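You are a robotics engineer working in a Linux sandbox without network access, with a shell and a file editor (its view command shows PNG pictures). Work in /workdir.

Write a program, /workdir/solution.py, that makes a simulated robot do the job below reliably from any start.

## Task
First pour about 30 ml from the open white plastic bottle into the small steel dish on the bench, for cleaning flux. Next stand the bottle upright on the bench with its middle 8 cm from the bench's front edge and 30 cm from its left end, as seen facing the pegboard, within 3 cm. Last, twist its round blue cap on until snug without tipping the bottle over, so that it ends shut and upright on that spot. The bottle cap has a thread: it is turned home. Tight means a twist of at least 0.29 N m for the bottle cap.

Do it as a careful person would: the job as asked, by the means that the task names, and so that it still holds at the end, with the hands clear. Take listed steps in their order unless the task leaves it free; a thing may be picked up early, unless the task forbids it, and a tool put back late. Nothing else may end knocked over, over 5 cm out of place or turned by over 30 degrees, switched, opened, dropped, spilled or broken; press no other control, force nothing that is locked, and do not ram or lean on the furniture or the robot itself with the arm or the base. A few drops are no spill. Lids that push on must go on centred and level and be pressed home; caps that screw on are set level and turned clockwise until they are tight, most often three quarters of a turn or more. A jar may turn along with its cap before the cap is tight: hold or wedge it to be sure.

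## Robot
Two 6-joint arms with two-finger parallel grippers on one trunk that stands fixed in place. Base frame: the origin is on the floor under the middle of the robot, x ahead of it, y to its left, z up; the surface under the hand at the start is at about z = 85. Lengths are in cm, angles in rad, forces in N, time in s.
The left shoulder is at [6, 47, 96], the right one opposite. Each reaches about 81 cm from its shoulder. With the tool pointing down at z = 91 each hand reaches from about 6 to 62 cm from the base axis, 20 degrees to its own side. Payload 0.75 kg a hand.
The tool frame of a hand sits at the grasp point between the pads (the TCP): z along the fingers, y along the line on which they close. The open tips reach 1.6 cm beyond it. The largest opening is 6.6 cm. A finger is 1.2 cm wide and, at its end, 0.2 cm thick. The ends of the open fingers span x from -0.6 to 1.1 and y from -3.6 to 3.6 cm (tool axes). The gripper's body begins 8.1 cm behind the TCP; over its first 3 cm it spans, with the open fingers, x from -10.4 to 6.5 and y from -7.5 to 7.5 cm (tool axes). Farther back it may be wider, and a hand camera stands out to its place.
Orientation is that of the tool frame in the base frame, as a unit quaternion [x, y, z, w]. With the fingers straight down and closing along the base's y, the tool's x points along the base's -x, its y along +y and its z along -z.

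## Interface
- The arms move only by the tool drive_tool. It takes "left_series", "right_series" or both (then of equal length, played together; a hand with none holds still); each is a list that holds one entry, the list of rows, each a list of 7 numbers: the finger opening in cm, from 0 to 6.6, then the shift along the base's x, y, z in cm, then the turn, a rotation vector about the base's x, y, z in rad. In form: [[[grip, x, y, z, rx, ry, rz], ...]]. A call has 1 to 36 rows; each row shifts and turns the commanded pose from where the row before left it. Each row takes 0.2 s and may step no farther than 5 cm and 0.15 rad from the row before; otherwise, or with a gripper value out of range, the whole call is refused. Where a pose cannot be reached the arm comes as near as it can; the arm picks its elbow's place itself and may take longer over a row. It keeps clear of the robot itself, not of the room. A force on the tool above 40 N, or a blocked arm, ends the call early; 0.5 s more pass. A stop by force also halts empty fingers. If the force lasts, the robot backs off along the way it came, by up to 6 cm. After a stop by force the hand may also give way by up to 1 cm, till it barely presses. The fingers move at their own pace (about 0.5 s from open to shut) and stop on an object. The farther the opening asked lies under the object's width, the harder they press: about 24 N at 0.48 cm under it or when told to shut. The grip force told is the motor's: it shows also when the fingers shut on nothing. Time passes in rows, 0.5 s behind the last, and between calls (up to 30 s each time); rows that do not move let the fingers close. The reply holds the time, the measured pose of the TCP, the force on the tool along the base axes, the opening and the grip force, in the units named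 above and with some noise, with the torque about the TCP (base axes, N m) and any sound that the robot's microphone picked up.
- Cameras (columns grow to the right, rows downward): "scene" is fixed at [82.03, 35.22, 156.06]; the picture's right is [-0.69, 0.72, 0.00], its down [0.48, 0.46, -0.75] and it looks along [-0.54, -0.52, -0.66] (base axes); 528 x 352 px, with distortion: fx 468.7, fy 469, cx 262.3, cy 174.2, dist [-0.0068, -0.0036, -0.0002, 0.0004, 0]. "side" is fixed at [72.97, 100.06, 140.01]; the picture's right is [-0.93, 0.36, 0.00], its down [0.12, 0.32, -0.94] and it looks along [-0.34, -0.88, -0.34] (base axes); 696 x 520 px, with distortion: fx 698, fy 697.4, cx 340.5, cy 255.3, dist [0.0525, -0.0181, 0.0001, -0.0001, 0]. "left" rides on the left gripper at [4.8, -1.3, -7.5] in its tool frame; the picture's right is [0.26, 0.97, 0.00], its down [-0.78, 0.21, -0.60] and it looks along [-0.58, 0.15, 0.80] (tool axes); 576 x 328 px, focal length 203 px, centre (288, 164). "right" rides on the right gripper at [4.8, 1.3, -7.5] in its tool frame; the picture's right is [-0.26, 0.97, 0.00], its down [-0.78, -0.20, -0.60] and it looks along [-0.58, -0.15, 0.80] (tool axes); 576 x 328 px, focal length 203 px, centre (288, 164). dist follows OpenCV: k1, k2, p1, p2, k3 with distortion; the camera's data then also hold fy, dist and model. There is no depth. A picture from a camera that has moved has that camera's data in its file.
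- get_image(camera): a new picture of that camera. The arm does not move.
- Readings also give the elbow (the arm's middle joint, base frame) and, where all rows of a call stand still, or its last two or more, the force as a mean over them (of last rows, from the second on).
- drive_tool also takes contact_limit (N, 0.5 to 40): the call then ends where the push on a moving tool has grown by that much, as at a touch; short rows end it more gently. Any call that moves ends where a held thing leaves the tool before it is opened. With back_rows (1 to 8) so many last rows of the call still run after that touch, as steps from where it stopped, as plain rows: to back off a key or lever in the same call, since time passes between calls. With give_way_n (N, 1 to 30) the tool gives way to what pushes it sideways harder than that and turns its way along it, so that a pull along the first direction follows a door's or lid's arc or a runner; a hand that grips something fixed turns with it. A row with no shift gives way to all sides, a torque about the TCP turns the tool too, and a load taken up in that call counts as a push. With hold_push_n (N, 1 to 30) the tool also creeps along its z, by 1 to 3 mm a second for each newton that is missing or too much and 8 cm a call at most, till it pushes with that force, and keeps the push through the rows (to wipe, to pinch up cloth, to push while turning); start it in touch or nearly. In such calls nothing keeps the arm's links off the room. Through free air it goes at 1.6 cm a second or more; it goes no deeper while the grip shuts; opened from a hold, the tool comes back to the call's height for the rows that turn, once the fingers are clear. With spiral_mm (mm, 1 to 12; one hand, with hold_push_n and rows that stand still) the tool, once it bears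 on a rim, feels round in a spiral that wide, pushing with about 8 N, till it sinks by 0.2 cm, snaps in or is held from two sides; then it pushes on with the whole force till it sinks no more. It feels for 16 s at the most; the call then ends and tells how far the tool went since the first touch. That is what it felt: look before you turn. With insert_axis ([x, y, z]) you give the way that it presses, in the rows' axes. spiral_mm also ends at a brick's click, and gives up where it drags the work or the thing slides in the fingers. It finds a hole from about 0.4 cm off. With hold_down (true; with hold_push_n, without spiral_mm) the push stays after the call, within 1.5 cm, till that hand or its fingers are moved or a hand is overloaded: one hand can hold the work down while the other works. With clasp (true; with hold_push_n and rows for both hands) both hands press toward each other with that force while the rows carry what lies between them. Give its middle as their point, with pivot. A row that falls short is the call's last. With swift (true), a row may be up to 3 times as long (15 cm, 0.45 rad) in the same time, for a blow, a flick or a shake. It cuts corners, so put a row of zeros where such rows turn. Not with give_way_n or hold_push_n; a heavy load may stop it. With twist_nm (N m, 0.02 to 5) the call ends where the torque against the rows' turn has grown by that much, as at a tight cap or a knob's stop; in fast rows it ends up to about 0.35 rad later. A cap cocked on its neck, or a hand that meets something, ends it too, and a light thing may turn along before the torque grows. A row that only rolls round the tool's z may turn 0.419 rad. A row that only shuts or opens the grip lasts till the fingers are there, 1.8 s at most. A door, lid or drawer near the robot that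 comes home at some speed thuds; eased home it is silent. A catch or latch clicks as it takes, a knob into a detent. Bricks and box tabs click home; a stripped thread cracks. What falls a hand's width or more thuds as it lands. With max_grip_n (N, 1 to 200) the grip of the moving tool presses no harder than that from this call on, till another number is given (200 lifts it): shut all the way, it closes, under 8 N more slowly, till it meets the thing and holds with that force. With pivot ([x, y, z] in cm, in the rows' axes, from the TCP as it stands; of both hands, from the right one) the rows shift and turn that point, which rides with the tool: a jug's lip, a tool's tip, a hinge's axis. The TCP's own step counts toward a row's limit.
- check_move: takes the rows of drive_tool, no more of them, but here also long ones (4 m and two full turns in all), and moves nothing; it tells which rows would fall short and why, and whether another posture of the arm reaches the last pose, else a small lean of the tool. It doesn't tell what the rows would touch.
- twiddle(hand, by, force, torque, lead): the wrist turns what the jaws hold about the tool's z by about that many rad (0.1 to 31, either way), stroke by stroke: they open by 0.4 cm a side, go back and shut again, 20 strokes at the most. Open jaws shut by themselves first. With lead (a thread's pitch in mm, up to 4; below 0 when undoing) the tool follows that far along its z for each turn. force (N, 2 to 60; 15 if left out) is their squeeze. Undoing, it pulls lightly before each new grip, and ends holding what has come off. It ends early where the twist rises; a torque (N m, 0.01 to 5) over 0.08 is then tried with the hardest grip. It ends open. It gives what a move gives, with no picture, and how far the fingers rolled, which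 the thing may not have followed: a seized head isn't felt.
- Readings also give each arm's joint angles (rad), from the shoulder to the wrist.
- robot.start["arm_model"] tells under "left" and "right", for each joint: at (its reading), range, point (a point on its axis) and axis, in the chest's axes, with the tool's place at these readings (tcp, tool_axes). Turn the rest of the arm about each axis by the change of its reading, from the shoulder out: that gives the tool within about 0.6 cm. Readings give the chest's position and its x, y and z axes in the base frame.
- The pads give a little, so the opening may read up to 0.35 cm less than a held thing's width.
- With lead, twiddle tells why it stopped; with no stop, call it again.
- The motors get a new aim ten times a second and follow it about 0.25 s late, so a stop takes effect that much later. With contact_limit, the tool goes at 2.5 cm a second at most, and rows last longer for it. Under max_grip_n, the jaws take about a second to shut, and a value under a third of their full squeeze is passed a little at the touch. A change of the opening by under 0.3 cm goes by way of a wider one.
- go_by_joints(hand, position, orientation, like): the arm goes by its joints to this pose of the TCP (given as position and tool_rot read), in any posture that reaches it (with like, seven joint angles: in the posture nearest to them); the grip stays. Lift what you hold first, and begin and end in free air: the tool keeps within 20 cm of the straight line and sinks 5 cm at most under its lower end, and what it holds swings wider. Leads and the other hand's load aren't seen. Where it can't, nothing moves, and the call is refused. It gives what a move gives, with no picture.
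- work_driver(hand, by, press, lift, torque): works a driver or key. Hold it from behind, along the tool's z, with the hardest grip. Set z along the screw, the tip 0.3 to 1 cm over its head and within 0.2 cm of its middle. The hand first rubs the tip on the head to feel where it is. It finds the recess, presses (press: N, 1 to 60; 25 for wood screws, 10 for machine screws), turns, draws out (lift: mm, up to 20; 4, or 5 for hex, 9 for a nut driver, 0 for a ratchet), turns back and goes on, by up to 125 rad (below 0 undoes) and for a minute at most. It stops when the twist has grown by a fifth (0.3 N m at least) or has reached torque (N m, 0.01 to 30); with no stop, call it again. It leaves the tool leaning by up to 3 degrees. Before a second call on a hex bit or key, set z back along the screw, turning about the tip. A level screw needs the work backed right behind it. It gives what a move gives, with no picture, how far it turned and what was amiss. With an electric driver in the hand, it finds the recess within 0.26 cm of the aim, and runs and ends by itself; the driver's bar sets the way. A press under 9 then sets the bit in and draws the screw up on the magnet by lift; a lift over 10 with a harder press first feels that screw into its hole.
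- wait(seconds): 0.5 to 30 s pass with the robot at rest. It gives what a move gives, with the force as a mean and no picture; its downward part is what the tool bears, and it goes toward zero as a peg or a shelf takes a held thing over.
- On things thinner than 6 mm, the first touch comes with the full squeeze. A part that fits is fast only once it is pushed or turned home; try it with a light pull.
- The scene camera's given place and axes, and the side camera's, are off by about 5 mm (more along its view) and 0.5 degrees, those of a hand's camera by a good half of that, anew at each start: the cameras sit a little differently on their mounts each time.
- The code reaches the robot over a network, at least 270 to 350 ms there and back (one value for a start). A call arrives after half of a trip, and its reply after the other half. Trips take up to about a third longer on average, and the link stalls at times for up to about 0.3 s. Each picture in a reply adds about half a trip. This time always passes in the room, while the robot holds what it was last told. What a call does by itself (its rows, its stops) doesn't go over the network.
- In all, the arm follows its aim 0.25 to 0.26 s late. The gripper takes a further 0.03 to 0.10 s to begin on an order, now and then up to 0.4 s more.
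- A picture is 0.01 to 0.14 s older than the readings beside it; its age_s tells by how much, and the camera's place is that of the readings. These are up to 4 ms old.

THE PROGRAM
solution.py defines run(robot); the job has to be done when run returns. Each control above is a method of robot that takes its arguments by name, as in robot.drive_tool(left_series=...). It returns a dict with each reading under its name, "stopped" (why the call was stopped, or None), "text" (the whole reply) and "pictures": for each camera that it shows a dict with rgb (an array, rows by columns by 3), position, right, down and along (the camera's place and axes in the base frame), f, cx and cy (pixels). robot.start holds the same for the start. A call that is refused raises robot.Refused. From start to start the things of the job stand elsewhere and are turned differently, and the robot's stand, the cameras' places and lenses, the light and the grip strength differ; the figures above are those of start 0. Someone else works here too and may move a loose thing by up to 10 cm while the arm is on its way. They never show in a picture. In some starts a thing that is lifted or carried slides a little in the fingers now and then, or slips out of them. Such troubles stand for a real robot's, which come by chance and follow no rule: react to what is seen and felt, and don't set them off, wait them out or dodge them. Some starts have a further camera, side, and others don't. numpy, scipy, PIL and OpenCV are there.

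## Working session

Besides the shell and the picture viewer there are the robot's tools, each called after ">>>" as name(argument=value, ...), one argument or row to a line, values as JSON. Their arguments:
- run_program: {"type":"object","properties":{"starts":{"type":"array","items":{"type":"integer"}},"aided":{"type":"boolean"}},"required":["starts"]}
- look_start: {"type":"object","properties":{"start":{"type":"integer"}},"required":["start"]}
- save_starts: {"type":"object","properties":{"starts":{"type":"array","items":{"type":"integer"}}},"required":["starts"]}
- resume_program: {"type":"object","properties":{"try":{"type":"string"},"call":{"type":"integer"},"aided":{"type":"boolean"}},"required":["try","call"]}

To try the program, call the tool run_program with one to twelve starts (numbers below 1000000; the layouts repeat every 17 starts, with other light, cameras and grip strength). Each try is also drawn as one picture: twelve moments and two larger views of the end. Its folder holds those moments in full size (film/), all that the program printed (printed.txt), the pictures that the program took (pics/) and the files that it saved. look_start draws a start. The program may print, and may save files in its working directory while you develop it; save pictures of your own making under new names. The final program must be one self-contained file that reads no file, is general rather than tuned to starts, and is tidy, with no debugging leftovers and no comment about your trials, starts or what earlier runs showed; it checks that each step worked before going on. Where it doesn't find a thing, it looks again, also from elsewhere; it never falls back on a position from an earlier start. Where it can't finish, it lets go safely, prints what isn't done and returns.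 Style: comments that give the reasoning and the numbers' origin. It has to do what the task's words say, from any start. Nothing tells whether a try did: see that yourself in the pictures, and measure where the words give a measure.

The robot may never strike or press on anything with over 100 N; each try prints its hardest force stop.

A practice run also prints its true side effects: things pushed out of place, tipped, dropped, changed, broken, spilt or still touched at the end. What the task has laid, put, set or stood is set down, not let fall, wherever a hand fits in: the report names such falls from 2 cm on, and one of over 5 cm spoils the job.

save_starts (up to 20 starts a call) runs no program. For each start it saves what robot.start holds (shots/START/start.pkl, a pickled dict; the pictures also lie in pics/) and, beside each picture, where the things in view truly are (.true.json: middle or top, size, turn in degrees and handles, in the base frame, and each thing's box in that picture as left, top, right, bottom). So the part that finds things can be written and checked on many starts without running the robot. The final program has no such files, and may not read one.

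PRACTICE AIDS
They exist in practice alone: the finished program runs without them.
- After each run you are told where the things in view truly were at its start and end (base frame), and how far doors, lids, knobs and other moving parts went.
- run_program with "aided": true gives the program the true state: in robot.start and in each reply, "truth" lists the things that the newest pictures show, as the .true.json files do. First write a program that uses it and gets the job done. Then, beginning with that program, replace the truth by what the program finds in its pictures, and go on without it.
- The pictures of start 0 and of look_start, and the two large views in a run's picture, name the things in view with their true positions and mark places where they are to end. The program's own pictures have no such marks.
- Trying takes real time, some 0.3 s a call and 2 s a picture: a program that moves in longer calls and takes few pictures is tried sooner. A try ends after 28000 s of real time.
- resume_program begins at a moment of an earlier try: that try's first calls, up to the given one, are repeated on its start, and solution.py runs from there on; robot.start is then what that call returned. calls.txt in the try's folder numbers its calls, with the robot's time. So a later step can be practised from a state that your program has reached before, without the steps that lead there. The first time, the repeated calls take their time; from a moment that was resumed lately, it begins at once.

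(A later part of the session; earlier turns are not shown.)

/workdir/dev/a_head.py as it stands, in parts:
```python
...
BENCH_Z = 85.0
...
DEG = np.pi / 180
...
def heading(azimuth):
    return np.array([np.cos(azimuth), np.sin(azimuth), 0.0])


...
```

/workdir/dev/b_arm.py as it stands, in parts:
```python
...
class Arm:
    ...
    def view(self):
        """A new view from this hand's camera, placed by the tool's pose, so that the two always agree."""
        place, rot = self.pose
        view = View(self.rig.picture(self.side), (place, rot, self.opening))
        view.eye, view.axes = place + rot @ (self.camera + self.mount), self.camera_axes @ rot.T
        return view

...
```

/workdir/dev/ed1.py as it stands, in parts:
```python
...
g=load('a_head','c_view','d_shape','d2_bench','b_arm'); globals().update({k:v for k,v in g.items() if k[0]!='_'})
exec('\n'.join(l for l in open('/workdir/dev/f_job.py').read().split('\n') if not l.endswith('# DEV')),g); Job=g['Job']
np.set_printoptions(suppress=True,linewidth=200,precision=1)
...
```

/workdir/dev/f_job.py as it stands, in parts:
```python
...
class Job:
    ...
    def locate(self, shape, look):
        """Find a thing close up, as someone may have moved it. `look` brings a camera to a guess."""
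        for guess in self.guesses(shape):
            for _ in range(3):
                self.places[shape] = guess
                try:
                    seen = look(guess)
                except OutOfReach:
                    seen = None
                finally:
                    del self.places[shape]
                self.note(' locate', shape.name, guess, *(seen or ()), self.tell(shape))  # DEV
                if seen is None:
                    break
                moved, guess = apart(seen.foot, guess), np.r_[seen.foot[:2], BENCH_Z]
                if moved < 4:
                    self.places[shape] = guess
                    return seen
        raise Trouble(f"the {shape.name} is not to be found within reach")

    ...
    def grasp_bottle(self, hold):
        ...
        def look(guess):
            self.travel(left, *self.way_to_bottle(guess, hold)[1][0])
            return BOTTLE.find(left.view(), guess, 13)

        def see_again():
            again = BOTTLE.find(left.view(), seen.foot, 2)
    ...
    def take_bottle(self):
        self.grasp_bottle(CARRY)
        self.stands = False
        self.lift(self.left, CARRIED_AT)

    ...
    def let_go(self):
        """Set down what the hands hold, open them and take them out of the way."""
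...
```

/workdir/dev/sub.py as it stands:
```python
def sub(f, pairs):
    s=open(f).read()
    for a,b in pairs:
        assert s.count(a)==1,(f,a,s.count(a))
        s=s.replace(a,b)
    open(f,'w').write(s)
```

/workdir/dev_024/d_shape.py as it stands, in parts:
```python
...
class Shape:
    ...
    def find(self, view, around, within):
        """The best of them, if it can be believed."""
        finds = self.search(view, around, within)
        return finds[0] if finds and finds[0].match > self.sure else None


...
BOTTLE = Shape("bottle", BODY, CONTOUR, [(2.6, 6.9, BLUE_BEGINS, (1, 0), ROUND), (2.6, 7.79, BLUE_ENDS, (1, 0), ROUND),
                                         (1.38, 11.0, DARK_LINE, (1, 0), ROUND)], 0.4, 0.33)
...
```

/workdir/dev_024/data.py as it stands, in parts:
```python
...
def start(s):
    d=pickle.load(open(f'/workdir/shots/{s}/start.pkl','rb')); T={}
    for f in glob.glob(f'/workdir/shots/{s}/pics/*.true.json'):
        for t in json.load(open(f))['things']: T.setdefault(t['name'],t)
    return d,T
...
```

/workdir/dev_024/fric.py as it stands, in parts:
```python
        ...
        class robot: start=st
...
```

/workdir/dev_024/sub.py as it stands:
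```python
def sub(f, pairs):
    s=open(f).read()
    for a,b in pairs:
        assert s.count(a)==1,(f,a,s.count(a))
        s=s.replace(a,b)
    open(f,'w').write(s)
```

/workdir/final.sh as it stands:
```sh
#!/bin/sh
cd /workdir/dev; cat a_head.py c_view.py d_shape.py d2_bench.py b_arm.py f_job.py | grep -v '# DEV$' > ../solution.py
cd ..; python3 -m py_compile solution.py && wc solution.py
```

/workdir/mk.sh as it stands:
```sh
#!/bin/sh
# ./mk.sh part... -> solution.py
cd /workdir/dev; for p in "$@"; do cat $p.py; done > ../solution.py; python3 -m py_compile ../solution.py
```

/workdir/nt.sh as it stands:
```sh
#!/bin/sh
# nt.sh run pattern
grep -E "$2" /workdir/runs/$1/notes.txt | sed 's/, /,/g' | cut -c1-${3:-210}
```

```bash
cd /workdir; ./nt.sh 045_start501 "." 200 | grep -v settle | head -60
```

```text
6 c7 p2  candidates bottle [30.48,5.21,0.48] [65.94,-18.25,0.34] [26.81,16.74,0.28] <b [31.2,5.2,91.4] t0 y-95>
6 c7 p2  candidates dish [30.68,15.18,0.61] [66.37,-19.99,0.53] [65.1,-5.58,0.42] <d [31.4,14.9,86.6] t0 y-29>
6 c7 p2  candidates cap [29.3,-20.12,1.07] [60.4,-26.42,0.73] <c [30.0,-20.0,85.8] t0 y-90>
6 c7 p2  edges ['scene',[29.3,-10.19,85.0]] ['left',[30.04,-9.72,85.0]] 2
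41 c9 p2   way -20.0 0.45 4.3
45 c12 p3  locate bottle [38.93,2.13,85.0] [40.96,3.01,81.11] [-0.05,0.0,1.0] 0.37 <b [31.2,5.2,91.4] t0 y-95>
45 c13 p4  spot scene None None [29.3,-10.19,85.0] arm [40.96,3.01,85.0] <b [31.2,5.2,91.4] t0 y-95>
45 c13 p4   way 5.0 0.42 3.02
52 c16 p5  near [32.98,2.56,90.92] None <b [31.3,4.1,91.4] t0 y-102>
52 c16 p5 TROUBLE the bottle is no longer before the left hand <b [31.3,4.1,91.4] t0 y-102> <c [30.0,-20.0,85.8] t0 y-90> <d [31.4,14.9,86.6] t0 y-29>
63 c19 p5   way -20.0 0.41 3.86
68 c22 p6  locate bottle [40.96,3.01,85.0] [51.27,0.89,86.14] [0.03,0.02,1.0] 0.33 <b [31.6,6.7,91.5] t29 y-73>
68 c22 p6   way -15.0 0.37 6.63
73 c25 p7  locate bottle [51.27,0.89,85.0] <b [31.6,6.7,91.5] t29 y-73>
84 c32 p10  candidates bottle [60.6,-17.02,0.39] [67.49,-18.26,0.38] [31.62,8.35,0.33] <b [31.6,6.7,91.5] t29 y-73>
84 c32 p10  locate bottle [60.6,-17.02,85.0] <b [31.6,6.7,91.5] t29 y-73>
84 c32 p10  locate bottle [67.49,-18.26,85.0] <b [31.6,6.7,91.5] t29 y-73>
84 c32 p10   way -20.0 0.56 1.75
103 c35 p11  locate bottle [31.62,8.35,85.0] <b [31.6,6.7,91.5] t29 y-73>
114 c42 p14  candidates bottle [31.62,8.35,0.47] [27.36,11.58,0.41] [51.23,-32.18,0.34] <b [31.6,6.7,91.5] t29 y-73>
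114 c42 p14   way -20.0 0.56 1.75
131 c45 p15  locate bottle [31.62,8.35,85.0] <b [31.6,6.7,91.5] t29 y-73>
131 c45 p15   way -20.0 0.52 1.28
136 c48 p16  locate bottle [27.36,11.58,85.0] <b [31.6,6.7,91.5] t29 y-73>
136 c48 p16  locate bottle [51.23,-32.18,85.0] <b [31.6,6.7,91.5] t29 y-73>
148 c55 p19  candidates bottle [58.05,-3.42,0.36] [31.77,8.19,0.32] [70.32,-5.44,0.3] <b [31.6,6.7,91.5] t29 y-73>
148 c55 p19   way -20.0 0.2 4.47
167 c58 p20  locate bottle [58.05,-3.42,85.0] <b [31.6,6.7,91.5] t29 y-73>
167 c58 p20 TROUBLE the bottle is not to be found within reach <b [31.6,6.7,91.5] t29 y-73> <c [30.0,-20.0,85.8] t0 y-90> <d [31.4,14.9,86.6] t0 y-29>
189 c70 p23  candidates bottle [67.48,-18.23,0.38] [31.63,8.35,0.33] [62.4,-16.81,0.31] <b [31.6,6.7,91.5] t29 y-73>
206 c72 p23  locate bottle [67.48,-18.23,85.0] <b [31.6,6.7,91.5] t29 y-73>
213 c79 p26  candidates bottle [67.47,-18.3,0.42] [60.29,-17.13,0.33] [31.62,8.35,0.33] <b [31.6,6.7,91.5] t29 y-73>
213 c79 p26  locate bottle [67.47,-18.3,85.0] <b [31.6,6.7,91.5] t29 y-73>
213 c79 p26  locate bottle [60.29,-17.13,85.0] <b [31.6,6.7,91.5] t29 y-73>
213 c79 p26   way -20.0 0.56 1.75
231 c82 p27  locate bottle [31.62,8.35,85.0] <b [31.6,6.7,91.5] t29 y-73>
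241 c89 p30  candidates bottle [31.62,8.36,0.48] [27.27,11.67,0.41] [58.87,-26.82,0.34] <b [31.6,6.7,91.5] t29 y-73>
241 c89 p30   way -20.0 0.56 1.75
260 c92 p31  locate bottle [31.62,8.36,85.0] <b [31.6,6.7,91.5] t29 y-73>
260 c92 p31   way 30.0 0.34 1.74
266 c95 p32  locate bottle [27.27,11.67,85.0] <b [31.6,6.7,91.5] t29 y-73>
266 c95 p32  locate bottle [58.87,-26.82,85.0] <b [31.6,6.7,91.5] t29 y-73>
279 c102 p35  candidates bottle [32.11,8.04,0.32] [54.94,-1.67,0.27] [61.35,0.66,0.27] <b [31.6,6.7,91.5] t29 y-73>
279 c102 p35 TROUBLE the bottle is not to be found within reach <b [31.6,6.7,91.5] t29 y-73> <c [30.0,-20.0,85.8] t0 y-90> <d [31.4,14.9,86.6] t0 y-29>
308 c113 p38  candidates bottle [31.63,8.35,0.33] [63.48,-17.05,0.33] [70.74,-18.48,0.32] <b [31.6,6.7,91.5] t29 y-73>
326 c115 p38   way -20.0 0.56 1.75
330 c118 p39  locate bottle [31.63,8.35,85.0] <b [31.6,6.7,91.5] t29 y-73>
341 c125 p42  candidates bottle [31.63,8.35,0.34] [63.11,-16.67,0.33] [68.19,-18.79,0.33] <b [31.6,6.7,91.5] t29 y-73>
341 c125 p42   way -20.0 0.56 1.75
359 c128 p43  locate bottle [31.63,8.35,85.0] <b [31.6,6.7,91.5] t29 y-73>
359 c128 p43  locate bottle [63.11,-16.67,85.0] <b [31.6,6.7,91.5] t29 y-73>
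369 c135 p46  candidates bottle [31.62,8.36,0.48] [27.62,11.51,0.34] [50.54,-32.33,0.34] <b [31.6,6.7,91.5] t29 y-73>
369 c135 p46   way -20.0 0.56 1.75
386 c138 p47  locate bottle [31.62,8.36,85.0] <b [31.6,6.7,91.5] t29 y-73>
386 c138 p47   way -20.0 0.53 1.29
391 c141 p48  locate bottle [27.62,11.51,85.0] <b [31.6,6.7,91.5] t29 y-73>
391 c141 p48  locate bottle [50.54,-32.33,85.0] <b [31.6,6.7,91.5] t29 y-73>
404 c148 p51  candidates bottle [57.99,-3.45,0.35] [31.78,8.12,0.31] [61.89,0.52,0.29] <b [31.6,6.7,91.5] t29 y-73>
404 c148 p51   way -20.0 0.2 4.36
424 c151 p52  locate bottle [57.99,-3.45,85.0] <b [31.6,6.7,91.5] t29 y-73>
```

```bash
cd /workdir; python3 - <<'E'
import sys; sys.path.insert(0,'dev')
from sub import sub
sub('dev/f_job.py',[
("""            return BOTTLE.find(left.view(), guess, 13)

        def see_again""","""            found = BOTTLE.find(left.view(), guess, 13)
            # The hand is about to go down beside it, so this find has to be clearer than others.
            return found if found and found.match > 1.3 * BOTTLE.sure else None

        def see_again"""),
("""                if seen is None:
                    break
                moved,""","""                if seen is None or abs(seen.foot[2] - BENCH_Z) > 3:       # twice the error of a hand's camera
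                    break
                moved,"""),
])
E
python3 - <<'E'
import re
p='/workdir/dev/y_moved.py'
s=open(p).read()
print(s)
E
grep -h "candidates bottle" runs/04[345]*/notes.txt | head -30 | cut -c1-40,41-200 | sed 's/, /,/g' | awk '{print $6,$(NF-3),$(NF-2)}' | sort | uniq | head -20; ls shots | tr '\n' ' '
```

```text
_survey = Job.survey
def survey(s):
    s.fixed = ['scene']
    _survey(s)
    if not hasattr(s, 'faked'):
        s.faked = True
        b = s.truth['alcohol bottle']['centre']
        k = {31.2: (BOTTLE, -20), 48.5: (BOTTLE, -120), 44.8: (DISH, 70), 41.5: (DISH, -10), 42.9: (CAP, -90), 41.3: (CAP, 10)}[round(b[0], 1)]
        s.places[k[0]] = s.places[k[0]] + 9 * heading(k[1] * DEG)
        print('faked', k[0].name, s.places[k[0]])
Job.survey = survey

[30.48,5.21,0.48] <b [31.2,5.2,91.4]
[31.62,8.35,0.47] <b [31.6,6.7,91.5]
[31.62,8.35,0.48] <b [31.6,6.7,91.5]
[31.62,8.36,0.48] <b [31.6,6.7,91.5]
[31.63,8.35,0.33] <b [31.6,6.7,91.5]
[31.63,8.35,0.34] <b [31.6,6.7,91.5]
[31.63,8.36,0.46] <b [31.6,6.7,91.5]
[32.11,8.04,0.32] <b [31.6,6.7,91.5]
[32.13,5.51,0.61] <b [31.2,5.2,91.4]
[40.14,9.27,0.75] <b [40.4,8.2,91.4]
[41.55,8.97,0.62] <b [41.8,9.1,91.4]
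[41.55,8.98,0.63] <b [41.8,9.1,91.4]
[44.04,-9.12,0.68] <b [42.9,-9.6,91.4]
[44.05,-9.12,0.67] <b [42.9,-9.6,91.4]
[44.05,-9.12,0.68] <b [42.9,-9.6,91.4]
[44.1,0.59,0.49] <b [44.8,-1.0,91.4]
[48.94,6.24,0.48] <b [48.5,5.9,91.4]
[49.07,6.77,0.47] <b [48.5,5.9,91.4]
[57.9,-3.48,0.34] <b [31.6,6.7,91.5]
[57.99,-3.45,0.35] <b [31.6,6.7,91.5]
0 1 10 11 12 13 14 15 16 17 18 19 2 20 21 22 23 24 25 26 27 28 29 3 30 31 32 33 34 35 36 4 5 6 7 8 9 
```

```bash
cd /workdir; cat > dev/y_moved.py <<'E'


_survey = Job.survey
def survey(s):
    s.fixed = ['scene']
    _survey(s)
    if not hasattr(s, 'faked'):
        s.faked = True
        b = s.truth['alcohol bottle']['centre']
        rng = np.random.default_rng(int(abs(s.robot.start['pictures']['scene']['position'][0]) * 1000))
        k = {31.2: (BOTTLE, -20)}.get(round(b[0], 1), (BOTTLE, rng.uniform(-180, 180)))
        s.places[k[0]] = s.places[k[0]] + 9.5 * heading(k[1] * DEG)
        print('faked', k[0].name, k[1], s.places[k[0]])
Job.survey = survey
def work(s):
    s.survey()
    s.take_bottle()
    s.let_go()
Job.work = work
E
./mk.sh a_head c_view d_shape d2_bench b_arm f_job z_dev y_moved
```

```text
(no output)
```

>>> run_program(
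  starts=[501,610,611,612,613,614,615,616],
  aided=true,
)

```text
start 501: the program ran to its end; ended at 124 s after 56 calls; force stops 0; side effects: none; picture: runs/046_start501/film.png
truly, at the start (base frame, cm): alcohol bottle middle [31.2, 5.2, 91.4], turned -95.0 degrees; steel dish middle [31.4, 14.9, 86.6], turned -29.0 degrees; bench left end top [41.0, 0.0, 85.0], turned -90.0 degrees; bottle cap middle [30.0, -20.0, 85.8], turned -90.0 degrees; spare memory chip middle [50.2, -16.5, 85.8], turned -95.0 degrees; windowed chip middle [50.3, -22.2, 85.9], turned -92.0 degrees; flux brush middle [49.2, 8.4, 86.0], turned -86.0 degrees; chip tray middle [52.2, -20.0, 85.4], turned -90.0 degrees; tester socket lever middle [53.5, -31.1, 90.1], turned to 0.0 degrees (shut 0.0, open 85.0); spare memory chip middle [54.2, -16.5, 85.8], turned -86.0 degrees; windowed chip middle [54.1, -22.2, 85.9], turned -87.0 degrees; test key middle [54.2, -37.0, 87.8], slid to -0.0 (shut 0.0, open 0.2); memory chip tester middle [56.7, -34.0, 87.2], turned -90.0 degrees; block battery middle [60.1, -26.4, 85.8], turned -6.0 degrees; cartridge middle [60.9, -7.7, 86.0], turned -85.0 degrees; block battery middle [62.0, -33.1, 88.8], turned -90.0 degrees
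truly, at the end (base frame, cm): alcohol bottle middle [31.7, 5.1, 91.4], turned -95.0 degrees; steel dish middle [31.4, 14.9, 86.6], turned -29.0 degrees; bench left end top [41.0, 0.0, 85.0], turned -90.0 degrees; bottle cap middle [30.0, -20.0, 85.8], turned -90.0 degrees; tester socket lever middle [53.5, -31.1, 90.1], turned to 0.0 degrees (shut 0.0, open 85.0); windowed chip middle [50.3, -22.2, 85.9], turned -92.0 degrees; test key middle [54.2, -37.0, 87.8], slid to -0.0 (shut 0.0, open 0.2); spare memory chip middle [50.2, -16.5, 85.8], turned -95.0 degrees; chip tray middle [52.2, -20.0, 85.4], turned -90.0 degrees; windowed chip middle [54.1, -22.2, 85.9], turned -87.0 degrees; memory chip tester middle [56.7, -34.0, 87.2], turned -90.0 degrees; spare memory chip middle [54.2, -16.5, 85.8], turned -86.0 degrees; flux brush middle [49.2, 8.4, 86.0], turned -86.0 degrees
truly, parts that move: tester socket lever turns from 0 (shut) to 85 (open) degrees: 0 at the start, 0 to 0 on the way, 0 at the end; test key slides from 0 (shut) to 2 (open) mm: -0 at the start, -0 to -0 on the way, -0 at the end
faked bottle -20 [39.40557388  1.9665991  85.        ]
Done: about 0 ml are poured, the bottle stands on its spot, and its cap is tight.

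start 610: the program ran to its end; ended at 121 s after 56 calls; force stops 0; side effects: none; picture: runs/046_start610/film.png
truly, at the start (base frame, cm): alcohol bottle middle [32.3, 2.8, 91.4], turned 25.0 degrees; steel dish middle [30.5, 18.2, 86.6], turned 81.0 degrees; bench left end top [41.0, 5.0, 85.0], turned -90.0 degrees; bottle cap middle [30.0, -15.0, 85.8], turned -90.0 degrees; spare memory chip middle [50.2, -11.5, 85.8], turned -95.0 degrees; windowed chip middle [50.3, -17.2, 85.9], turned -92.0 degrees; flux brush middle [49.2, 7.9, 86.0], turned -86.0 degrees; chip tray middle [52.2, -15.0, 85.4], turned -90.0 degrees; spare memory chip middle [54.2, -11.5, 85.8], turned -86.0 degrees; tester socket lever middle [53.5, -26.0, 90.1], turned to 0.0 degrees (shut 0.0, open 85.0); windowed chip middle [54.1, -17.2, 85.9], turned -87.0 degrees; test key middle [54.2, -32.0, 87.8], slid to -0.0 (shut 0.0, open 0.2); memory chip tester middle [56.8, -29.0, 87.2], turned -90.0 degrees; cartridge middle [60.9, 4.8, 86.0], turned -93.0 degrees; cartridge middle [60.9, -2.7, 86.0], turned -85.0 degrees; block battery middle [60.2, -21.4, 85.8], turned -6.0 degrees
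truly, at the end (base frame, cm): alcohol bottle middle [32.3, 2.7, 91.4], turned 26.0 degrees; steel dish middle [30.5, 18.2, 86.6], turned 81.0 degrees; bench left end top [41.0, 5.0, 85.0], turned -90.0 degrees; bottle cap middle [30.0, -15.0, 85.8], turned -90.0 degrees; tester socket lever middle [53.5, -26.0, 90.1], turned to 0.0 degrees (shut 0.0, open 85.0); test key middle [54.2, -32.0, 87.8], slid to -0.0 (shut 0.0, open 0.2); windowed chip middle [50.3, -17.2, 85.9], turned -92.0 degrees; spare memory chip middle [50.2, -11.5, 85.8], turned -95.0 degrees; memory chip tester middle [56.8, -29.0, 87.2], turned -90.0 degrees; chip tray middle [52.2, -15.0, 85.4], turned -90.0 degrees; windowed chip middle [54.1, -17.2, 85.9], turned -87.0 degrees; flux brush middle [49.2, 7.9, 86.0], turned -86.0 degrees; spare memory chip middle [54.2, -11.5, 85.8], turned -86.0 degrees; block battery middle [62.0, -28.0, 88.8], turned -90.0 degrees
truly, parts that move: tester socket lever turns from 0 (shut) to 85 (open) degrees: 0 at the start, 0 to 0 on the way, 0 at the end; test key slides from 0 (shut) to 2 (open) mm: -0 at the start, -0 to -0 on the way, -0 at the end; eraser start key slides from 0 (shut) to 2 (open) mm: -0 at the start, -0 to -0 on the way, -0 at the end
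faked bottle 15.548043077179557 [40.64495694  5.66454133 85.        ]
Done: about 0 ml are poured, the bottle stands on its spot, and its cap is tight.

start 611: the program ran to its end; ended at 156 s after 78 calls; force stops 0; side effects: none; picture: runs/046_start611/film.png
truly, at the start (base frame, cm): alcohol bottle middle [41.8, 9.1, 91.4], turned -78.0 degrees; steel dish middle [29.5, 22.1, 86.6], turned 128.0 degrees; bench left end top [41.0, 10.0, 85.0], turned -90.0 degrees; bottle cap middle [30.0, -10.0, 85.8], turned -90.0 degrees; flux brush middle [49.2, 16.4, 86.0], turned -86.0 degrees; spare memory chip middle [50.2, -6.5, 85.8], turned -95.0 degrees; windowed chip middle [50.3, -12.2, 85.9], turned -92.0 degrees; chip tray middle [52.2, -10.0, 85.4], turned -90.0 degrees; spare memory chip middle [54.2, -6.5, 85.8], turned -86.0 degrees; windowed chip middle [54.1, -12.2, 85.9], turned -87.0 degrees; tester socket lever middle [53.5, -21.0, 90.1], turned to 0.0 degrees (shut 0.0, open 85.0); cartridge middle [60.9, 9.8, 86.0], turned -93.0 degrees; test key middle [54.2, -27.0, 87.8], slid to -0.0 (shut 0.0, open 0.2); cartridge middle [60.9, 2.3, 86.0], turned -85.0 degrees; block battery middle [60.2, -16.4, 85.8], turned -6.0 degrees; memory chip tester middle [56.8, -24.0, 87.2], turned -90.0 degrees
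truly, at the end (base frame, cm): alcohol bottle middle [42.0, 9.2, 91.4], turned -71.0 degrees; steel dish middle [29.5, 22.1, 86.6], turned 128.0 degrees; bench left end top [41.0, 10.0, 85.0], turned -90.0 degrees; bottle cap middle [30.0, -10.0, 85.8], turned -90.0 degrees; tester socket lever middle [53.5, -21.0, 90.1], turned to 0.0 degrees (shut 0.0, open 85.0); test key middle [54.2, -27.0, 87.8], slid to -0.0 (shut 0.0, open 0.2); flux brush middle [49.2, 16.4, 86.0], turned -86.0 degrees; windowed chip middle [50.3, -12.2, 85.9], turned -92.0 degrees; memory chip tester middle [56.8, -24.0, 87.2], turned -90.0 degrees; chip tray middle [52.2, -10.0, 85.4], turned -90.0 degrees; windowed chip middle [54.1, -12.2, 85.9], turned -87.0 degrees; spare memory chip middle [50.2, -6.5, 85.8], turned -95.0 degrees
truly, parts that move: tester socket lever turns from 0 (shut) to 85 (open) degrees: 0 at the start, 0 to 0 on the way, 0 at the end; test key slides from 0 (shut) to 2 (open) mm: -0 at the start, -0 to -0 on the way, -0 at the end; eraser start key slides from 0 (shut) to 2 (open) mm: -0 at the start, -0 to -0 on the way, -0 at the end; eraser drawer slides from 0 (shut) to 85 (open) mm: 0 at the start, 0 to 0 on the way, 0 at the end
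faked bottle -63.65610303160996 [45.6673472   0.51631946 85.        ]
Starting afresh: the bottle slides in the left hand
Done: about 0 ml are poured, the bottle stands on its spot, and its cap is tight.

start 612: the program ran to its end; ended at 164 s after 75 calls; force stops 0; side effects: none; picture: runs/046_start612/film.png
truly, at the start (base frame, cm): alcohol bottle middle [48.3, -4.0, 91.4], turned 78.0 degrees; steel dish middle [37.6, 10.8, 86.6], turned -155.0 degrees; bench left end top [46.0, 0.0, 85.0], turned -90.0 degrees; bottle cap middle [35.0, -20.0, 85.8], turned -90.0 degrees; flux brush middle [54.2, -3.2, 86.0], turned -86.0 degrees; windowed chip middle [55.3, -22.2, 85.9], turned -92.0 degrees; spare memory chip middle [55.2, -16.5, 85.8], turned -95.0 degrees; tester socket lever middle [58.5, -31.0, 90.1], turned to 0.0 degrees (shut 0.0, open 85.0); chip tray middle [57.2, -20.0, 85.4], turned -90.0 degrees; windowed chip middle [59.1, -22.2, 85.9], turned -87.0 degrees; spare memory chip middle [59.2, -16.5, 85.8], turned -86.0 degrees; test key middle [59.2, -37.0, 87.8], slid to -0.0 (shut 0.0, open 0.2); memory chip tester middle [61.8, -34.0, 87.2], turned -90.0 degrees
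truly, at the end (base frame, cm): alcohol bottle middle [48.5, -4.0, 91.4], turned 82.0 degrees; steel dish middle [37.6, 10.8, 86.6], turned -155.0 degrees; bench left end top [46.0, 0.0, 85.0], turned -90.0 degrees; bottle cap middle [35.0, -20.0, 85.8], turned -90.0 degrees; tester socket lever middle [58.5, -31.0, 90.1], turned to 0.0 degrees (shut 0.0, open 85.0); windowed chip middle [55.3, -22.2, 85.9], turned -92.0 degrees; spare memory chip middle [55.2, -16.5, 85.8], turned -95.0 degrees; test key middle [59.2, -37.0, 87.8], slid to -0.0 (shut 0.0, open 0.2); chip tray middle [57.2, -20.0, 85.4], turned -90.0 degrees
truly, parts that move: tester socket lever turns from 0 (shut) to 85 (open) degrees: 0 at the start, 0 to 0 on the way, 0 at the end; test key slides from 0 (shut) to 2 (open) mm: -0 at the start, -0 to -0 on the way, -0 at the end; eraser timer dial turns from 0 (shut) to 270 (open) degrees: 0 at the start, 0 to 0 on the way, 0 at the end; eraser drawer slides from 0 (shut) to 85 (open) mm: 0 at the start, 0 to 0 on the way, 0 at the end; eraser start key slides from 0 (shut) to 2 (open) mm: -0 at the start, -0 to -0 on the way, -0 at the end
faked bottle -29.72225990107657 [56.46002306 -9.38027776 85.        ]
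Starting afresh: the bottle slides in the left hand
Done: about 0 ml are poured, the bottle stands on its spot, and its cap is tight.

start 613: the program ran to its end; ended at 152 s after 69 calls; force stops 0; side effects: none; picture: runs/046_start613/film.png
truly, at the start (base frame, cm): alcohol bottle middle [41.1, 3.0, 91.4], turned -84.0 degrees; steel dish middle [42.1, 20.4, 86.6], turned 90.0 degrees; bench left end top [46.0, 5.0, 85.0], turned -90.0 degrees; bottle cap middle [35.0, -15.0, 85.8], turned -90.0 degrees; flux brush middle [54.2, 14.0, 86.0], turned -86.0 degrees; spare memory chip middle [55.2, -11.5, 85.8], turned -95.0 degrees; windowed chip middle [55.3, -17.2, 85.9], turned -92.0 degrees; chip tray middle [57.2, -15.0, 85.4], turned -90.0 degrees; tester socket lever middle [58.5, -26.1, 90.1], turned to 0.0 degrees (shut 0.0, open 85.0); spare memory chip middle [59.2, -11.5, 85.8], turned -86.0 degrees; windowed chip middle [59.1, -17.2, 85.9], turned -87.0 degrees
truly, at the end (base frame, cm): alcohol bottle middle [41.4, 2.9, 91.4], turned -84.0 degrees; steel dish middle [42.1, 20.4, 86.6], turned 90.0 degrees; bench left end top [46.0, 5.0, 85.0], turned -90.0 degrees; bottle cap middle [35.0, -15.0, 85.8], turned -90.0 degrees; tester socket lever middle [58.5, -26.1, 90.1], turned to 0.0 degrees (shut 0.0, open 85.0); windowed chip middle [55.3, -17.2, 85.9], turned -92.0 degrees; test key middle [59.2, -32.0, 87.8], slid to -0.0 (shut 0.0, open 0.2); flux brush middle [54.2, 14.0, 86.0], turned -86.0 degrees
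truly, parts that move: tester socket lever turns from 0 (shut) to 85 (open) degrees: 0 at the start, 0 to 0 on the way, 0 at the end; test key slides from 0 (shut) to 2 (open) mm: -0 at the start, -0 to -0 on the way, -0 at the end; eraser start key slides from 0 (shut) to 2 (open) mm: -0 at the start, -0 to -0 on the way, -0 at the end
faked bottle 43.43589541942359 [35.33649897 31.24620582 85.        ]
Done: about 0 ml are poured, the bottle stands on its spot, and its cap is tight.

start 614: the program ran to its end; ended at 100 s after 48 calls; force stops 0; side effects: none; picture: runs/046_start614/film.png
truly, at the start (base frame, cm): alcohol bottle middle [28.4, 8.2, 91.4], turned 166.0 degrees; steel dish middle [40.8, 14.9, 86.6], turned 1.0 degrees; bench left end top [41.0, 5.0, 85.0], turned -90.0 degrees; bottle cap middle [30.0, -15.0, 85.8], turned -90.0 degrees; spare memory chip middle [50.2, -11.5, 85.8], turned -95.0 degrees; windowed chip middle [50.3, -17.2, 85.9], turned -92.0 degrees; chip tray middle [52.2, -15.0, 85.4], turned -90.0 degrees; spare memory chip middle [54.2, -11.5, 85.8], turned -86.0 degrees; flux brush middle [49.2, 12.5, 86.0], turned -86.0 degrees; windowed chip middle [54.1, -17.2, 85.9], turned -87.0 degrees; tester socket lever middle [53.5, -26.1, 90.1], turned to 0.0 degrees (shut 0.0, open 85.0); test key middle [54.2, -32.0, 87.8], slid to -0.0 (shut 0.0, open 0.2); cartridge middle [60.9, -2.7, 86.0], turned -85.0 degrees; block battery middle [60.1, -21.4, 85.8], turned -6.0 degrees; memory chip tester middle [56.7, -29.0, 87.2], turned -90.0 degrees; cartridge middle [60.9, 4.8, 86.0], turned -93.0 degrees
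truly, at the end (base frame, cm): alcohol bottle middle [28.5, 8.2, 91.4], turned 166.0 degrees; steel dish middle [40.8, 14.9, 86.6], turned 1.0 degrees; bench left end top [41.0, 5.0, 85.0], turned -90.0 degrees; bottle cap middle [30.0, -15.0, 85.8], turned -90.0 degrees; tester socket lever middle [53.5, -26.1, 90.1], turned to 0.0 degrees (shut 0.0, open 85.0); test key middle [54.2, -32.0, 87.8], slid to -0.0 (shut 0.0, open 0.2); windowed chip middle [50.3, -17.2, 85.9], turned -92.0 degrees; flux brush middle [49.2, 12.5, 86.0], turned -86.0 degrees; spare memory chip middle [50.2, -11.5, 85.8], turned -95.0 degrees; memory chip tester middle [56.7, -29.0, 87.2], turned -90.0 degrees; chip tray middle [52.2, -15.0, 85.4], turned -90.0 degrees; windowed chip middle [54.1, -17.2, 85.9], turned -87.0 degrees; spare memory chip middle [54.2, -11.5, 85.8], turned -86.0 degrees; block battery middle [62.0, -28.1, 88.8], turned -90.0 degrees
truly, parts that move: tester socket lever turns from 0 (shut) to 85 (open) degrees: 0 at the start, 0 to 0 on the way, 0 at the end; test key slides from 0 (shut) to 2 (open) mm: -0 at the start, -0 to -0 on the way, -0 at the end
faked bottle 71.87883204866526 [31.42443782 16.07900969 85.        ]
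Done: about 0 ml are poured, the bottle stands on its spot, and its cap is tight.

start 615: the program ran to its end; ended at 122 s after 56 calls; force stops 0; side effects: none; picture: runs/046_start615/film.png
truly, at the start (base frame, cm): alcohol bottle middle [37.6, 8.4, 91.4], turned 119.0 degrees; steel dish middle [28.8, 20.5, 86.6], turned 87.0 degrees; bench left end top [41.0, 5.0, 85.0], turned -90.0 degrees; bottle cap middle [30.0, -15.0, 85.8], turned -90.0 degrees; spare memory chip middle [50.2, -11.5, 85.8], turned -95.0 degrees; flux brush middle [49.2, 11.1, 86.0], turned -86.0 degrees; windowed chip middle [50.3, -17.2, 85.9], turned -92.0 degrees; chip tray middle [52.2, -15.0, 85.4], turned -90.0 degrees; spare memory chip middle [54.2, -11.5, 85.8], turned -86.0 degrees; windowed chip middle [54.1, -17.2, 85.9], turned -87.0 degrees; tester socket lever middle [53.5, -26.0, 90.1], turned to 0.0 degrees (shut 0.0, open 85.0); cartridge middle [60.9, -2.7, 86.0], turned -85.0 degrees; cartridge middle [60.9, 4.8, 86.0], turned -93.0 degrees; block battery middle [60.2, -21.4, 85.8], turned -6.0 degrees; test key middle [54.2, -32.0, 87.8], slid to -0.0 (shut 0.0, open 0.2); memory chip tester middle [56.8, -29.0, 87.2], turned -90.0 degrees
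truly, at the end (base frame, cm): alcohol bottle middle [38.2, 8.3, 91.4], turned 119.0 degrees; steel dish middle [28.8, 20.5, 86.6], turned 87.0 degrees; bench left end top [41.0, 5.0, 85.0], turned -90.0 degrees; bottle cap middle [30.0, -15.0, 85.8], turned -90.0 degrees; tester socket lever middle [53.5, -26.0, 90.1], turned to 0.0 degrees (shut 0.0, open 85.0); test key middle [54.2, -32.0, 87.8], slid to -0.0 (shut 0.0, open 0.2); windowed chip middle [50.3, -17.2, 85.9], turned -92.0 degrees; spare memory chip middle [50.2, -11.5, 85.8], turned -95.0 degrees; chip tray middle [52.2, -15.0, 85.4], turned -90.0 degrees; memory chip tester middle [56.8, -29.0, 87.2], turned -90.0 degrees; windowed chip middle [54.1, -17.2, 85.9], turned -87.0 degrees; flux brush middle [49.2, 11.1, 86.0], turned -86.0 degrees; spare memory chip middle [54.2, -11.5, 85.8], turned -86.0 degrees; block battery middle [62.0, -28.0, 88.8], turned -90.0 degrees
truly, parts that move: tester socket lever turns from 0 (shut) to 85 (open) degrees: 0 at the start, 0 to 0 on the way, 0 at the end; test key slides from 0 (shut) to 2 (open) mm: -0 at the start, -0 to -0 on the way, -0 at the end; eraser drawer slides from 0 (shut) to 85 (open) mm: 0 at the start, 0 to 0 on the way, 0 at the end; eraser start key slides from 0 (shut) to 2 (open) mm: -0 at the start, -0 to -0 on the way, -0 at the end
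faked bottle -23.76001767812295 [45.06226014  4.08308405 85.        ]
Done: about 0 ml are poured, the bottle stands on its spot, and its cap is tight.

start 616: the program ran to its end; ended at 103 s after 50 calls; force stops 0; side effects: none; picture: runs/046_start616/film.png
truly, at the start (base frame, cm): alcohol bottle middle [42.1, -8.4, 91.4], turned -153.0 degrees; steel dish middle [42.6, 13.4, 86.6], turned 84.0 degrees; bench left end top [41.0, 5.0, 85.0], turned -90.0 degrees; bottle cap middle [30.0, -15.0, 85.8], turned -90.0 degrees; windowed chip middle [50.3, -17.2, 85.9], turned -92.0 degrees; tester socket lever middle [53.5, -26.0, 90.1], turned to 0.0 degrees (shut 0.0, open 85.0); spare memory chip middle [50.2, -11.5, 85.8], turned -95.0 degrees; chip tray middle [52.2, -15.0, 85.4], turned -90.0 degrees; windowed chip middle [54.1, -17.2, 85.9], turned -87.0 degrees; spare memory chip middle [54.2, -11.5, 85.8], turned -86.0 degrees; test key middle [54.2, -32.0, 87.8], slid to -0.0 (shut 0.0, open 0.2); memory chip tester middle [56.8, -29.0, 87.2], turned -90.0 degrees; flux brush middle [54.2, 5.0, 86.0], turned -86.0 degrees; block battery middle [60.2, -21.4, 85.8], turned -6.0 degrees; block battery middle [62.0, -28.0, 88.8], turned -90.0 degrees; cartridge middle [60.9, -2.7, 86.0], turned -85.0 degrees
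truly, at the end (base frame, cm): alcohol bottle middle [42.2, -8.1, 91.4], turned -153.0 degrees; steel dish middle [42.6, 13.4, 86.6], turned 84.0 degrees; bench left end top [41.0, 5.0, 85.0], turned -90.0 degrees; bottle cap middle [30.0, -15.0, 85.8], turned -90.0 degrees; tester socket lever middle [53.5, -26.0, 90.1], turned to 0.0 degrees (shut 0.0, open 85.0); test key middle [54.2, -32.0, 87.8], slid to -0.0 (shut 0.0, open 0.2); windowed chip middle [50.3, -17.2, 85.9], turned -92.0 degrees; spare memory chip middle [50.2, -11.5, 85.8], turned -95.0 degrees; memory chip tester middle [56.8, -29.0, 87.2], turned -90.0 degrees; chip tray middle [52.2, -15.0, 85.4], turned -90.0 degrees; windowed chip middle [54.1, -17.2, 85.9], turned -87.0 degrees; spare memory chip middle [54.2, -11.5, 85.8], turned -86.0 degrees; block battery middle [62.0, -28.0, 88.8], turned -90.0 degrees
truly, parts that move: tester socket lever turns from 0 (shut) to 85 (open) degrees: 0 at the start, 0 to 0 on the way, 0 at the end; test key slides from 0 (shut) to 2 (open) mm: -0 at the start, -0 to -0 on the way, -0 at the end
faked bottle 131.94020542124952 [35.76378663 -1.18260755 85.        ]
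Done: about 0 ml are poured, the bottle stands on its spot, and its cap is tight.
```

```bash
cd /workdir; ./final.sh; for s in 613 501 610 615; do echo == $s; ./nt.sh 046_start$s "candidates|locate|edges|spot|TROUBLE" 190; done
```

```text
 1557 10462 81412 solution.py
== 613
6 c7 p2  candidates bottle [28.44,24.71,0.52] [41.71,2.58,0.48] [67.06,-19.68,0.33] <b [41.1,3.0,91.4] t0 y-84>
6 c7 p2  candidates dish [42.95,19.91,0.93] [30.33,26.13,0.69] [71.3,-12.69,0.44] <d [42.1,20.4,86.6] t0 y90>
6 c7 p2  candidates cap [35.45,-15.35,1.17] [62.29,-21.28,0.78] [76.38,0.09,0.54] <c [35.0,-15.0,85.8] t0 y-90>
6 c7 p2  edges ['scene',[35.7,-4.9,85.0]] ['left',[34.21,17.51,85.0]] 0
41 c14 p5  edges ['scene',[35.7,-4.9,85.0]] ['left',[34.21,17.51,85.0]] ['scene',[35.7,-4.9,85.0]] 0
58 c21 p8  edges ['scene',[35.7,-4.9,85.0]] ['left',[34.21,17.51,85.0]] ['scene',[35.7,-4.9,85.0]] ['scene',[35.7,-4.9,85.0]] 0
75 c26 p9  locate bottle [35.34,31.25,85.0] <b [41.1,3.0,91.4] t0 y-84>
85 c33 p12  candidates bottle [41.71,2.58,0.49] [28.58,24.27,0.47] [66.52,-13.9,0.32] <b [41.1,3.0,91.4] t0 y-84>
100 c36 p13  locate bottle [41.71,2.58,85.0] [39.97,2.19,84.78] [0.02,0.02,1.0] 0.64 <b [41.1,3.0,91.4] t0 y-84>
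100 c37 p14  edges ['scene',[35.7,-4.9,85.0]] ['left',[34.21,17.51,85.0]] ['scene',[35.7,-4.9,85.0]] ['scene',[35.7,-4.9,85.0]] ['scene',[35.77,-5.87,85.0]] 0
100 c37 p14  spot scene [41.7,2.59,85.06] 0.49 None arm [39.97,2.19,85.0] <b [41.1,3.0,91.4] t0 y-84>
== 501
6 c7 p2  candidates bottle [30.48,5.22,0.48] [67.49,-18.27,0.37] [59.86,-17.58,0.35] <b [31.2,5.2,91.4] t0 y-95>
6 c7 p2  candidates dish [30.68,15.18,0.61] [66.43,-17.28,0.48] [50.27,-17.99,0.47] <d [31.4,14.9,86.6] t0 y-29>
6 c7 p2  candidates cap [29.3,-20.12,1.05] [60.41,-26.42,0.74] <c [30.0,-20.0,85.8] t0 y-90>
6 c7 p2  edges ['scene',[29.3,-10.19,85.0]] ['left',[30.03,-9.72,85.0]] 2
45 c12 p3  locate bottle [39.41,1.97,85.0] <b [31.2,5.2,91.4] t0 y-95>
55 c19 p6  candidates bottle [30.48,5.21,0.48] [67.49,-18.28,0.39] [60.21,-17.07,0.33] <b [31.2,5.2,91.4] t0 y-95>
71 c22 p7  locate bottle [30.48,5.21,85.0] [31.67,4.71,85.59] [-0.05,0.0,1.0] 0.47 <b [31.2,5.2,91.4] t0 y-95>
71 c23 p8  spot scene [30.49,5.22,85.16] 0.47 [29.3,-10.19,85.0] arm [31.67,4.71,85.0] <b [31.2,5.2,91.4] t0 y-95>
== 610
6 c7 p2  candidates bottle [31.49,3.12,0.61] [61.25,-17.64,0.45] [26.4,24.28,0.33] <b [32.3,2.8,91.4] t0 y25>
6 c7 p2  candidates dish [29.75,18.42,0.96] [66.5,-16.42,0.39] [28.8,26.81,0.39] <d [30.5,18.2,86.6] t0 y81>
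6 c7 p2  candidates cap [29.08,-14.59,1.22] [57.98,-20.99,0.93] [60.65,-25.6,0.6] <c [30.0,-15.0,85.8] t0 y-90>
6 c7 p2  edges ['scene',[29.28,-4.64,85.0]] ['left',[29.94,-6.17,85.0]] 2
44 c12 p3  locate bottle [40.64,5.66,85.0] <b [32.3,2.8,91.4] t0 y25>
54 c19 p6  candidates bottle [31.49,3.12,0.61] [61.25,-17.66,0.45] [26.58,24.21,0.32] <b [32.3,2.8,91.4] t0 y25>
70 c22 p7  locate bottle [31.49,3.12,85.0] [31.5,1.97,84.8] [0.0,0.03,1.0] 0.51 <b [32.3,2.8,91.4] t0 y25>
70 c23 p8  spot scene [31.5,3.13,85.02] 0.62 [29.28,-4.64,85.0] arm [31.5,1.97,85.0] <b [32.3,2.8,91.4] t0 y25>
== 615
6 c7 p2  candidates bottle [36.37,7.91,0.55] [57.09,-10.55,0.37] [58.67,-17.93,0.37] <b [37.6,8.4,91.4] t0 y119>
6 c7 p2  candidates dish [27.93,19.96,0.71] [67.64,-14.46,0.49] [72.22,-6.94,0.47] <d [28.8,20.5,86.6] t0 y87>
6 c7 p2  candidates cap [28.83,-15.38,1.15] [56.55,-18.58,0.77] [62.85,-24.57,0.59] <c [30.0,-15.0,85.8] t0 y-90>
6 c7 p2  edges ['scene',[28.57,-5.64,85.0]] ['left',[28.88,-4.77,85.0]] 2
45 c12 p3  locate bottle [45.06,4.08,85.0] <b [37.6,8.4,91.4] t0 y119>
55 c19 p6  candidates bottle [36.36,7.9,0.57] [57.11,-10.51,0.38] [61.32,-18.1,0.37] <b [37.6,8.4,91.4] t0 y119>
71 c22 p7  locate bottle [36.36,7.9,85.0] [38.04,9.16,84.96] [-0.04,-0.03,1.0] 0.63 <b [37.6,8.4,91.4] t0 y119>
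71 c23 p8  spot scene [36.37,7.91,85.05] 0.46 [28.57,-5.64,85.0] arm [38.04,9.16,85.0] <b [37.6,8.4,91.4] t0 y119>
```

```bash
cd /workdir; ls runs/046_start613/ | head -40; cat dev/mont.py dev/data.py; cat dev/ed5.py
```

```text
calls.txt
film
film.png
log.pkl
notes.txt
p000_left_survey.pkl
p001_right_survey.pkl
p002_scene_survey.pkl
p003_left_survey.pkl
p004_right_survey.pkl
p005_scene_survey.pkl
p006_left_survey.pkl
p007_right_survey.pkl
p008_scene_survey.pkl
p009_left_survey.pkl
p010_left_survey.pkl
p011_right_survey.pkl
p012_scene_survey.pkl
p013_left_survey.pkl
p014_scene_survey.pkl
p015_left_survey.pkl
p016_left_survey.pkl
p017_left_survey.pkl
p018_left_survey.pkl
p019_left_survey.pkl
p020_left_survey.pkl
p021_left_survey.pkl
p022_left_survey.pkl
pics
printed.txt
solution.py
import sys,pickle,cv2,numpy as np,glob,os
def mont(files,cols,scale=1,out='/tmp/a.png',crop=None):
    ims=[]
    for f in files:
        im=pickle.load(open(f,'rb'))['pic']['rgb'][:,:,::-1] if f.endswith('pkl') else cv2.imread(f)
        if crop: im=im[crop[1]:crop[3],crop[0]:crop[2]]
        im=cv2.resize(im,None,fx=scale,fy=scale,interpolation=cv2.INTER_CUBIC if scale>=1 else cv2.INTER_AREA)
        cv2.putText(im,os.path.basename(f)[:-4],(4,14),0,.45,(0,255,255),1); ims.append(im)
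    tile(ims,cols,out)
def tile(ims,cols,out='/tmp/a.png'):
    H=max(i.shape[0] for i in ims); W=max(i.shape[1] for i in ims)
    ims=[np.pad(i,((0,H-i.shape[0]),(0,W-i.shape[1]),(0,0))) for i in ims]
    while len(ims)%cols: ims.append(ims[0]*0)
    cv2.imwrite(out,np.vstack([np.hstack(ims[i:i+cols]) for i in range(0,len(ims),cols)]))
if __name__=='__main__':
    a=sys.argv[1:]; crop=None
    if a[2].startswith('crop='): crop=list(map(int,a[2][5:].split(','))); a.pop(2)
    mont(a[2:],int(a[0]),float(a[1]),crop=crop,out=os.environ.get('OUT','/tmp/a.png'))
import pickle,glob,json,numpy as np
def start(s):
    d=pickle.load(open(f'/workdir/shots/{s}/start.pkl','rb')); T={}
    for f in glob.glob(f'/workdir/shots/{s}/pics/*.true.json'):
        for t in json.load(open(f))['things']: T.setdefault(t['name'],t)
    return d,T
G={}
def load(*parts):
    g=G
    exec('\n'.join(open(f'/workdir/dev/{p}.py').read() for p in parts),g); return g
import cv2
from scipy.spatial.transform import Rotation
def hand_of(r,side):
    return (np.array(r[side+'_position']),Rotation.from_quat(r[side+'_tool_rot']).as_matrix(),r[side+'_opening']) if side in('left','right') else None
def overlay(pic,v,items,box=None,scale=3,pad=14):
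    rgb=np.asarray(pic['rgb'])
    if 'dist' in pic: rgb=cv2.undistort(rgb,np.array([[v.focal[0],0,v.centre[0]],[0,v.focal[1],v.centre[1]],[0,0,1]]),np.array(pic['dist'],float))
    P=[]
    for sh,s in items:
        o=G['Outline'](sh.edges,v,s.foot[None],s.axis); P.append(o.pixels[0][o.seen[0]>0])
    P=np.concatenate(P) if P else np.zeros((0,2))
    if box is None:
        box=(0,0,rgb.shape[1],rgb.shape[0]) if not len(P) else (max(0,int(P[:,0].min())-pad),max(0,int(P[:,1].min())-pad),int(P[:,0].max())+pad,int(P[:,1].max())+pad)
    im=rgb[box[1]:box[3],box[0]:box[2],::-1]
    if scale>20: scale=scale/max(im.shape[:2])
    im=cv2.resize(im,None,fx=scale,fy=scale,interpolation=cv2.INTER_CUBIC)
    for p in P:
        q=((p-box[:2]+.5)*scale-.5)*16; cv2.circle(im,(int(q[0]),int(q[1])),14,(0,0,255),-1,cv2.LINE_AA,4)
    return im
def view_of(f,mount=True):
    d=pickle.load(open(f,'rb')); cam=d['cam']; h=hand_of(d['r'],cam); v=G['View'](d['pic'],h)
    if h and 'lean' in d:
        L=d['lean'][cam]; v.hand=(h[0],L@h[1],h[2]); v.eye=h[0]+L@(v.eye-h[0])+mount*(L@h[1]@d['mount'][cam]); v.axes=v.axes@L.T
    return v,d,{t['name']:t for t in d['truth'] or []}
import sys; sys.path.insert(0,'/workdir/dev')
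from ed1 import *
def rect(v,feet,label):
    X,Y=np.meshgrid(np.arange(12,72,0.2),np.arange(50,-40,-0.2)); pts=np.dstack([X,Y,X*0+85])
    grey=np.clip(sample(v.planes,v.project(pts))[...,0]/255,0,1)**0.6*255; im=np.dstack([grey]*3); im[~v.sees(pts)]*=[.7,.7,1.3]; im=np.clip(im,0,255).astype(np.uint8)
    px=lambda p:(int((p[0]-12)*5),int((50-p[1])*5))
    real=G['bench_edge']
    def spy(view,inside,outward,length,askew):
        r=real(view,inside,outward,length,askew); cv2.circle(im,px(inside),3,(0,255,0),-1)
        if r: cv2.line(im,*[px(r[0]+np.cross(UP,r[1])*k) for k in(-length,length)],(0,255,255),1)
        return r
    G['bench_edge']=spy; sp=spot_in(v,feet); G['bench_edge']=real
    cv2.putText(im,label,(4,14),0,.5,(0,255,255),1); print(label,sp); return im
if __name__=='__main__':
    ims=[]
    for run in sys.argv[1:]:
      for f in sorted(glob.glob(f'runs/{run}/p0*survey.pkl')):
        v,d,_=view_of(f); s=int(run.split('start')[1]); st,T=start(s%17)
        if d['cam']=='right': continue
        r=R(); r.start=st; job=Job(r); job.last=d['r']
        job.places={sh:np.r_[T[n]['centre'][:2],85] for sh,n in((BOTTLE,'alcohol bottle'),(DISH,'steel dish'),(CAP,'bottle cap'))}
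        real=G['spot_in']; G['spot_in']=lambda view,feet: ims.append(rect(view,feet,f.split('/')[-1][:10])); job.spot_by(v); G['spot_in']=real
    while len(ims)%3: ims.append(ims[0]*0)
    cv2.imwrite('/tmp/a.png',np.vstack([np.hstack(ims[k:k+3]) for k in range(0,len(ims),3)]))
```

```bash
cd /workdir; python3 dev/mont.py 3 0.85 runs/046_start613/p00[0-8]*.pkl; cat dev/ed1.py
```

```text
import sys,os,re; sys.path.insert(0,'/workdir/dev')
from data import *
from PIL import Image
g=load('a_head','c_view','d_shape','d2_bench','b_arm'); globals().update({k:v for k,v in g.items() if k[0]!='_'})
exec('\n'.join(l for l in open('/workdir/dev/f_job.py').read().split('\n') if not l.endswith('# DEV')),g); Job=g['Job']
np.set_printoptions(suppress=True,linewidth=200,precision=1)
def pic_of(f):
    p=json.load(open(f[:-4]+'.json')); p['rgb']=np.array(Image.open(f).convert('RGB')); return p
class R: pass
def setup(run):
    s=int(run.split('start')[1]); d,T=start(s%17)
    fs=sorted(f for f in glob.glob(f'{run}/pics/0[01][0-9]_*.png') if '/000_' not in f)
    first={}
    for f in fs:
        cam=f.split('_')[-1][:-4]; n=int(os.path.basename(f)[:3])
        if n<=10: first.setdefault(cam,f)
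    if not {'left','right','scene'}<=set(first): return None
    r=R(); r.start=d; job=Job(r); job.last=dict(d)
    for arm in (job.left,job.right):
        v=View(pic_of(first[arm.side])); rot=v.axes.T@arm.camera_axes
        place=v.eye-rot@arm.camera
        job.last[arm.side+'_position']=place; job.last[arm.side+'_tool_rot']=Rotation.from_matrix(rot).as_quat()
        q=arm.solve(*arm.pose); j=np.zeros(7); j[JOINTS]=q; job.last[arm.side+'_joint angles']=j
    return job,first,T
def mkview(job,cam,f):
    p=pic_of(f)
    if cam in('left','right'):
        arm=getattr(job,cam); return View(p,(*arm.pose,6.6))
    return View(p)
if __name__=='__main__':
    cache=pickle.load(open('/tmp/ed.pkl','rb')) if os.path.exists('/tmp/ed.pkl') else {}
    for run in sorted(glob.glob('runs/0[234]*')):
        if run<'runs/024' or run in cache: continue
        x=setup(run)
        if not x: continue
        job,first,T=x
        places={sh:np.r_[T[n]['centre'][:2],85] for sh,n in((BOTTLE,'alcohol bottle'),(DISH,'steel dish'),(CAP,'bottle cap'))}
        t=T['bench left end']['top']; goal=np.array([t[0]-11,t[1]-10,85]); e={}
        for cam,f in first.items():
            view=mkview(job,cam,f); feet,screens,found=[],[],[]
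            for shape,place in places.items():
                seen=shape.find(view,place,4.5); feet.append(seen.foot if seen else place); found.append(bool(seen))
                screens+=list(shape.balls(feet[-1],margin=1.2 if seen else 3))
            if not view.hand: screens+=[ball+[0,0,0,1] for arm in(job.left,job.right) for ball in arm.body(arm.here)]
            e[cam]=dict(f=f,hand=view.hand,screens=screens,feet=np.array(feet),found=found)
        cache[run]=dict(goal=goal,views=e,true=np.array(list(places.values())))
        pickle.dump(cache,open('/tmp/ed.pkl','wb'))
    print(len(cache))
```

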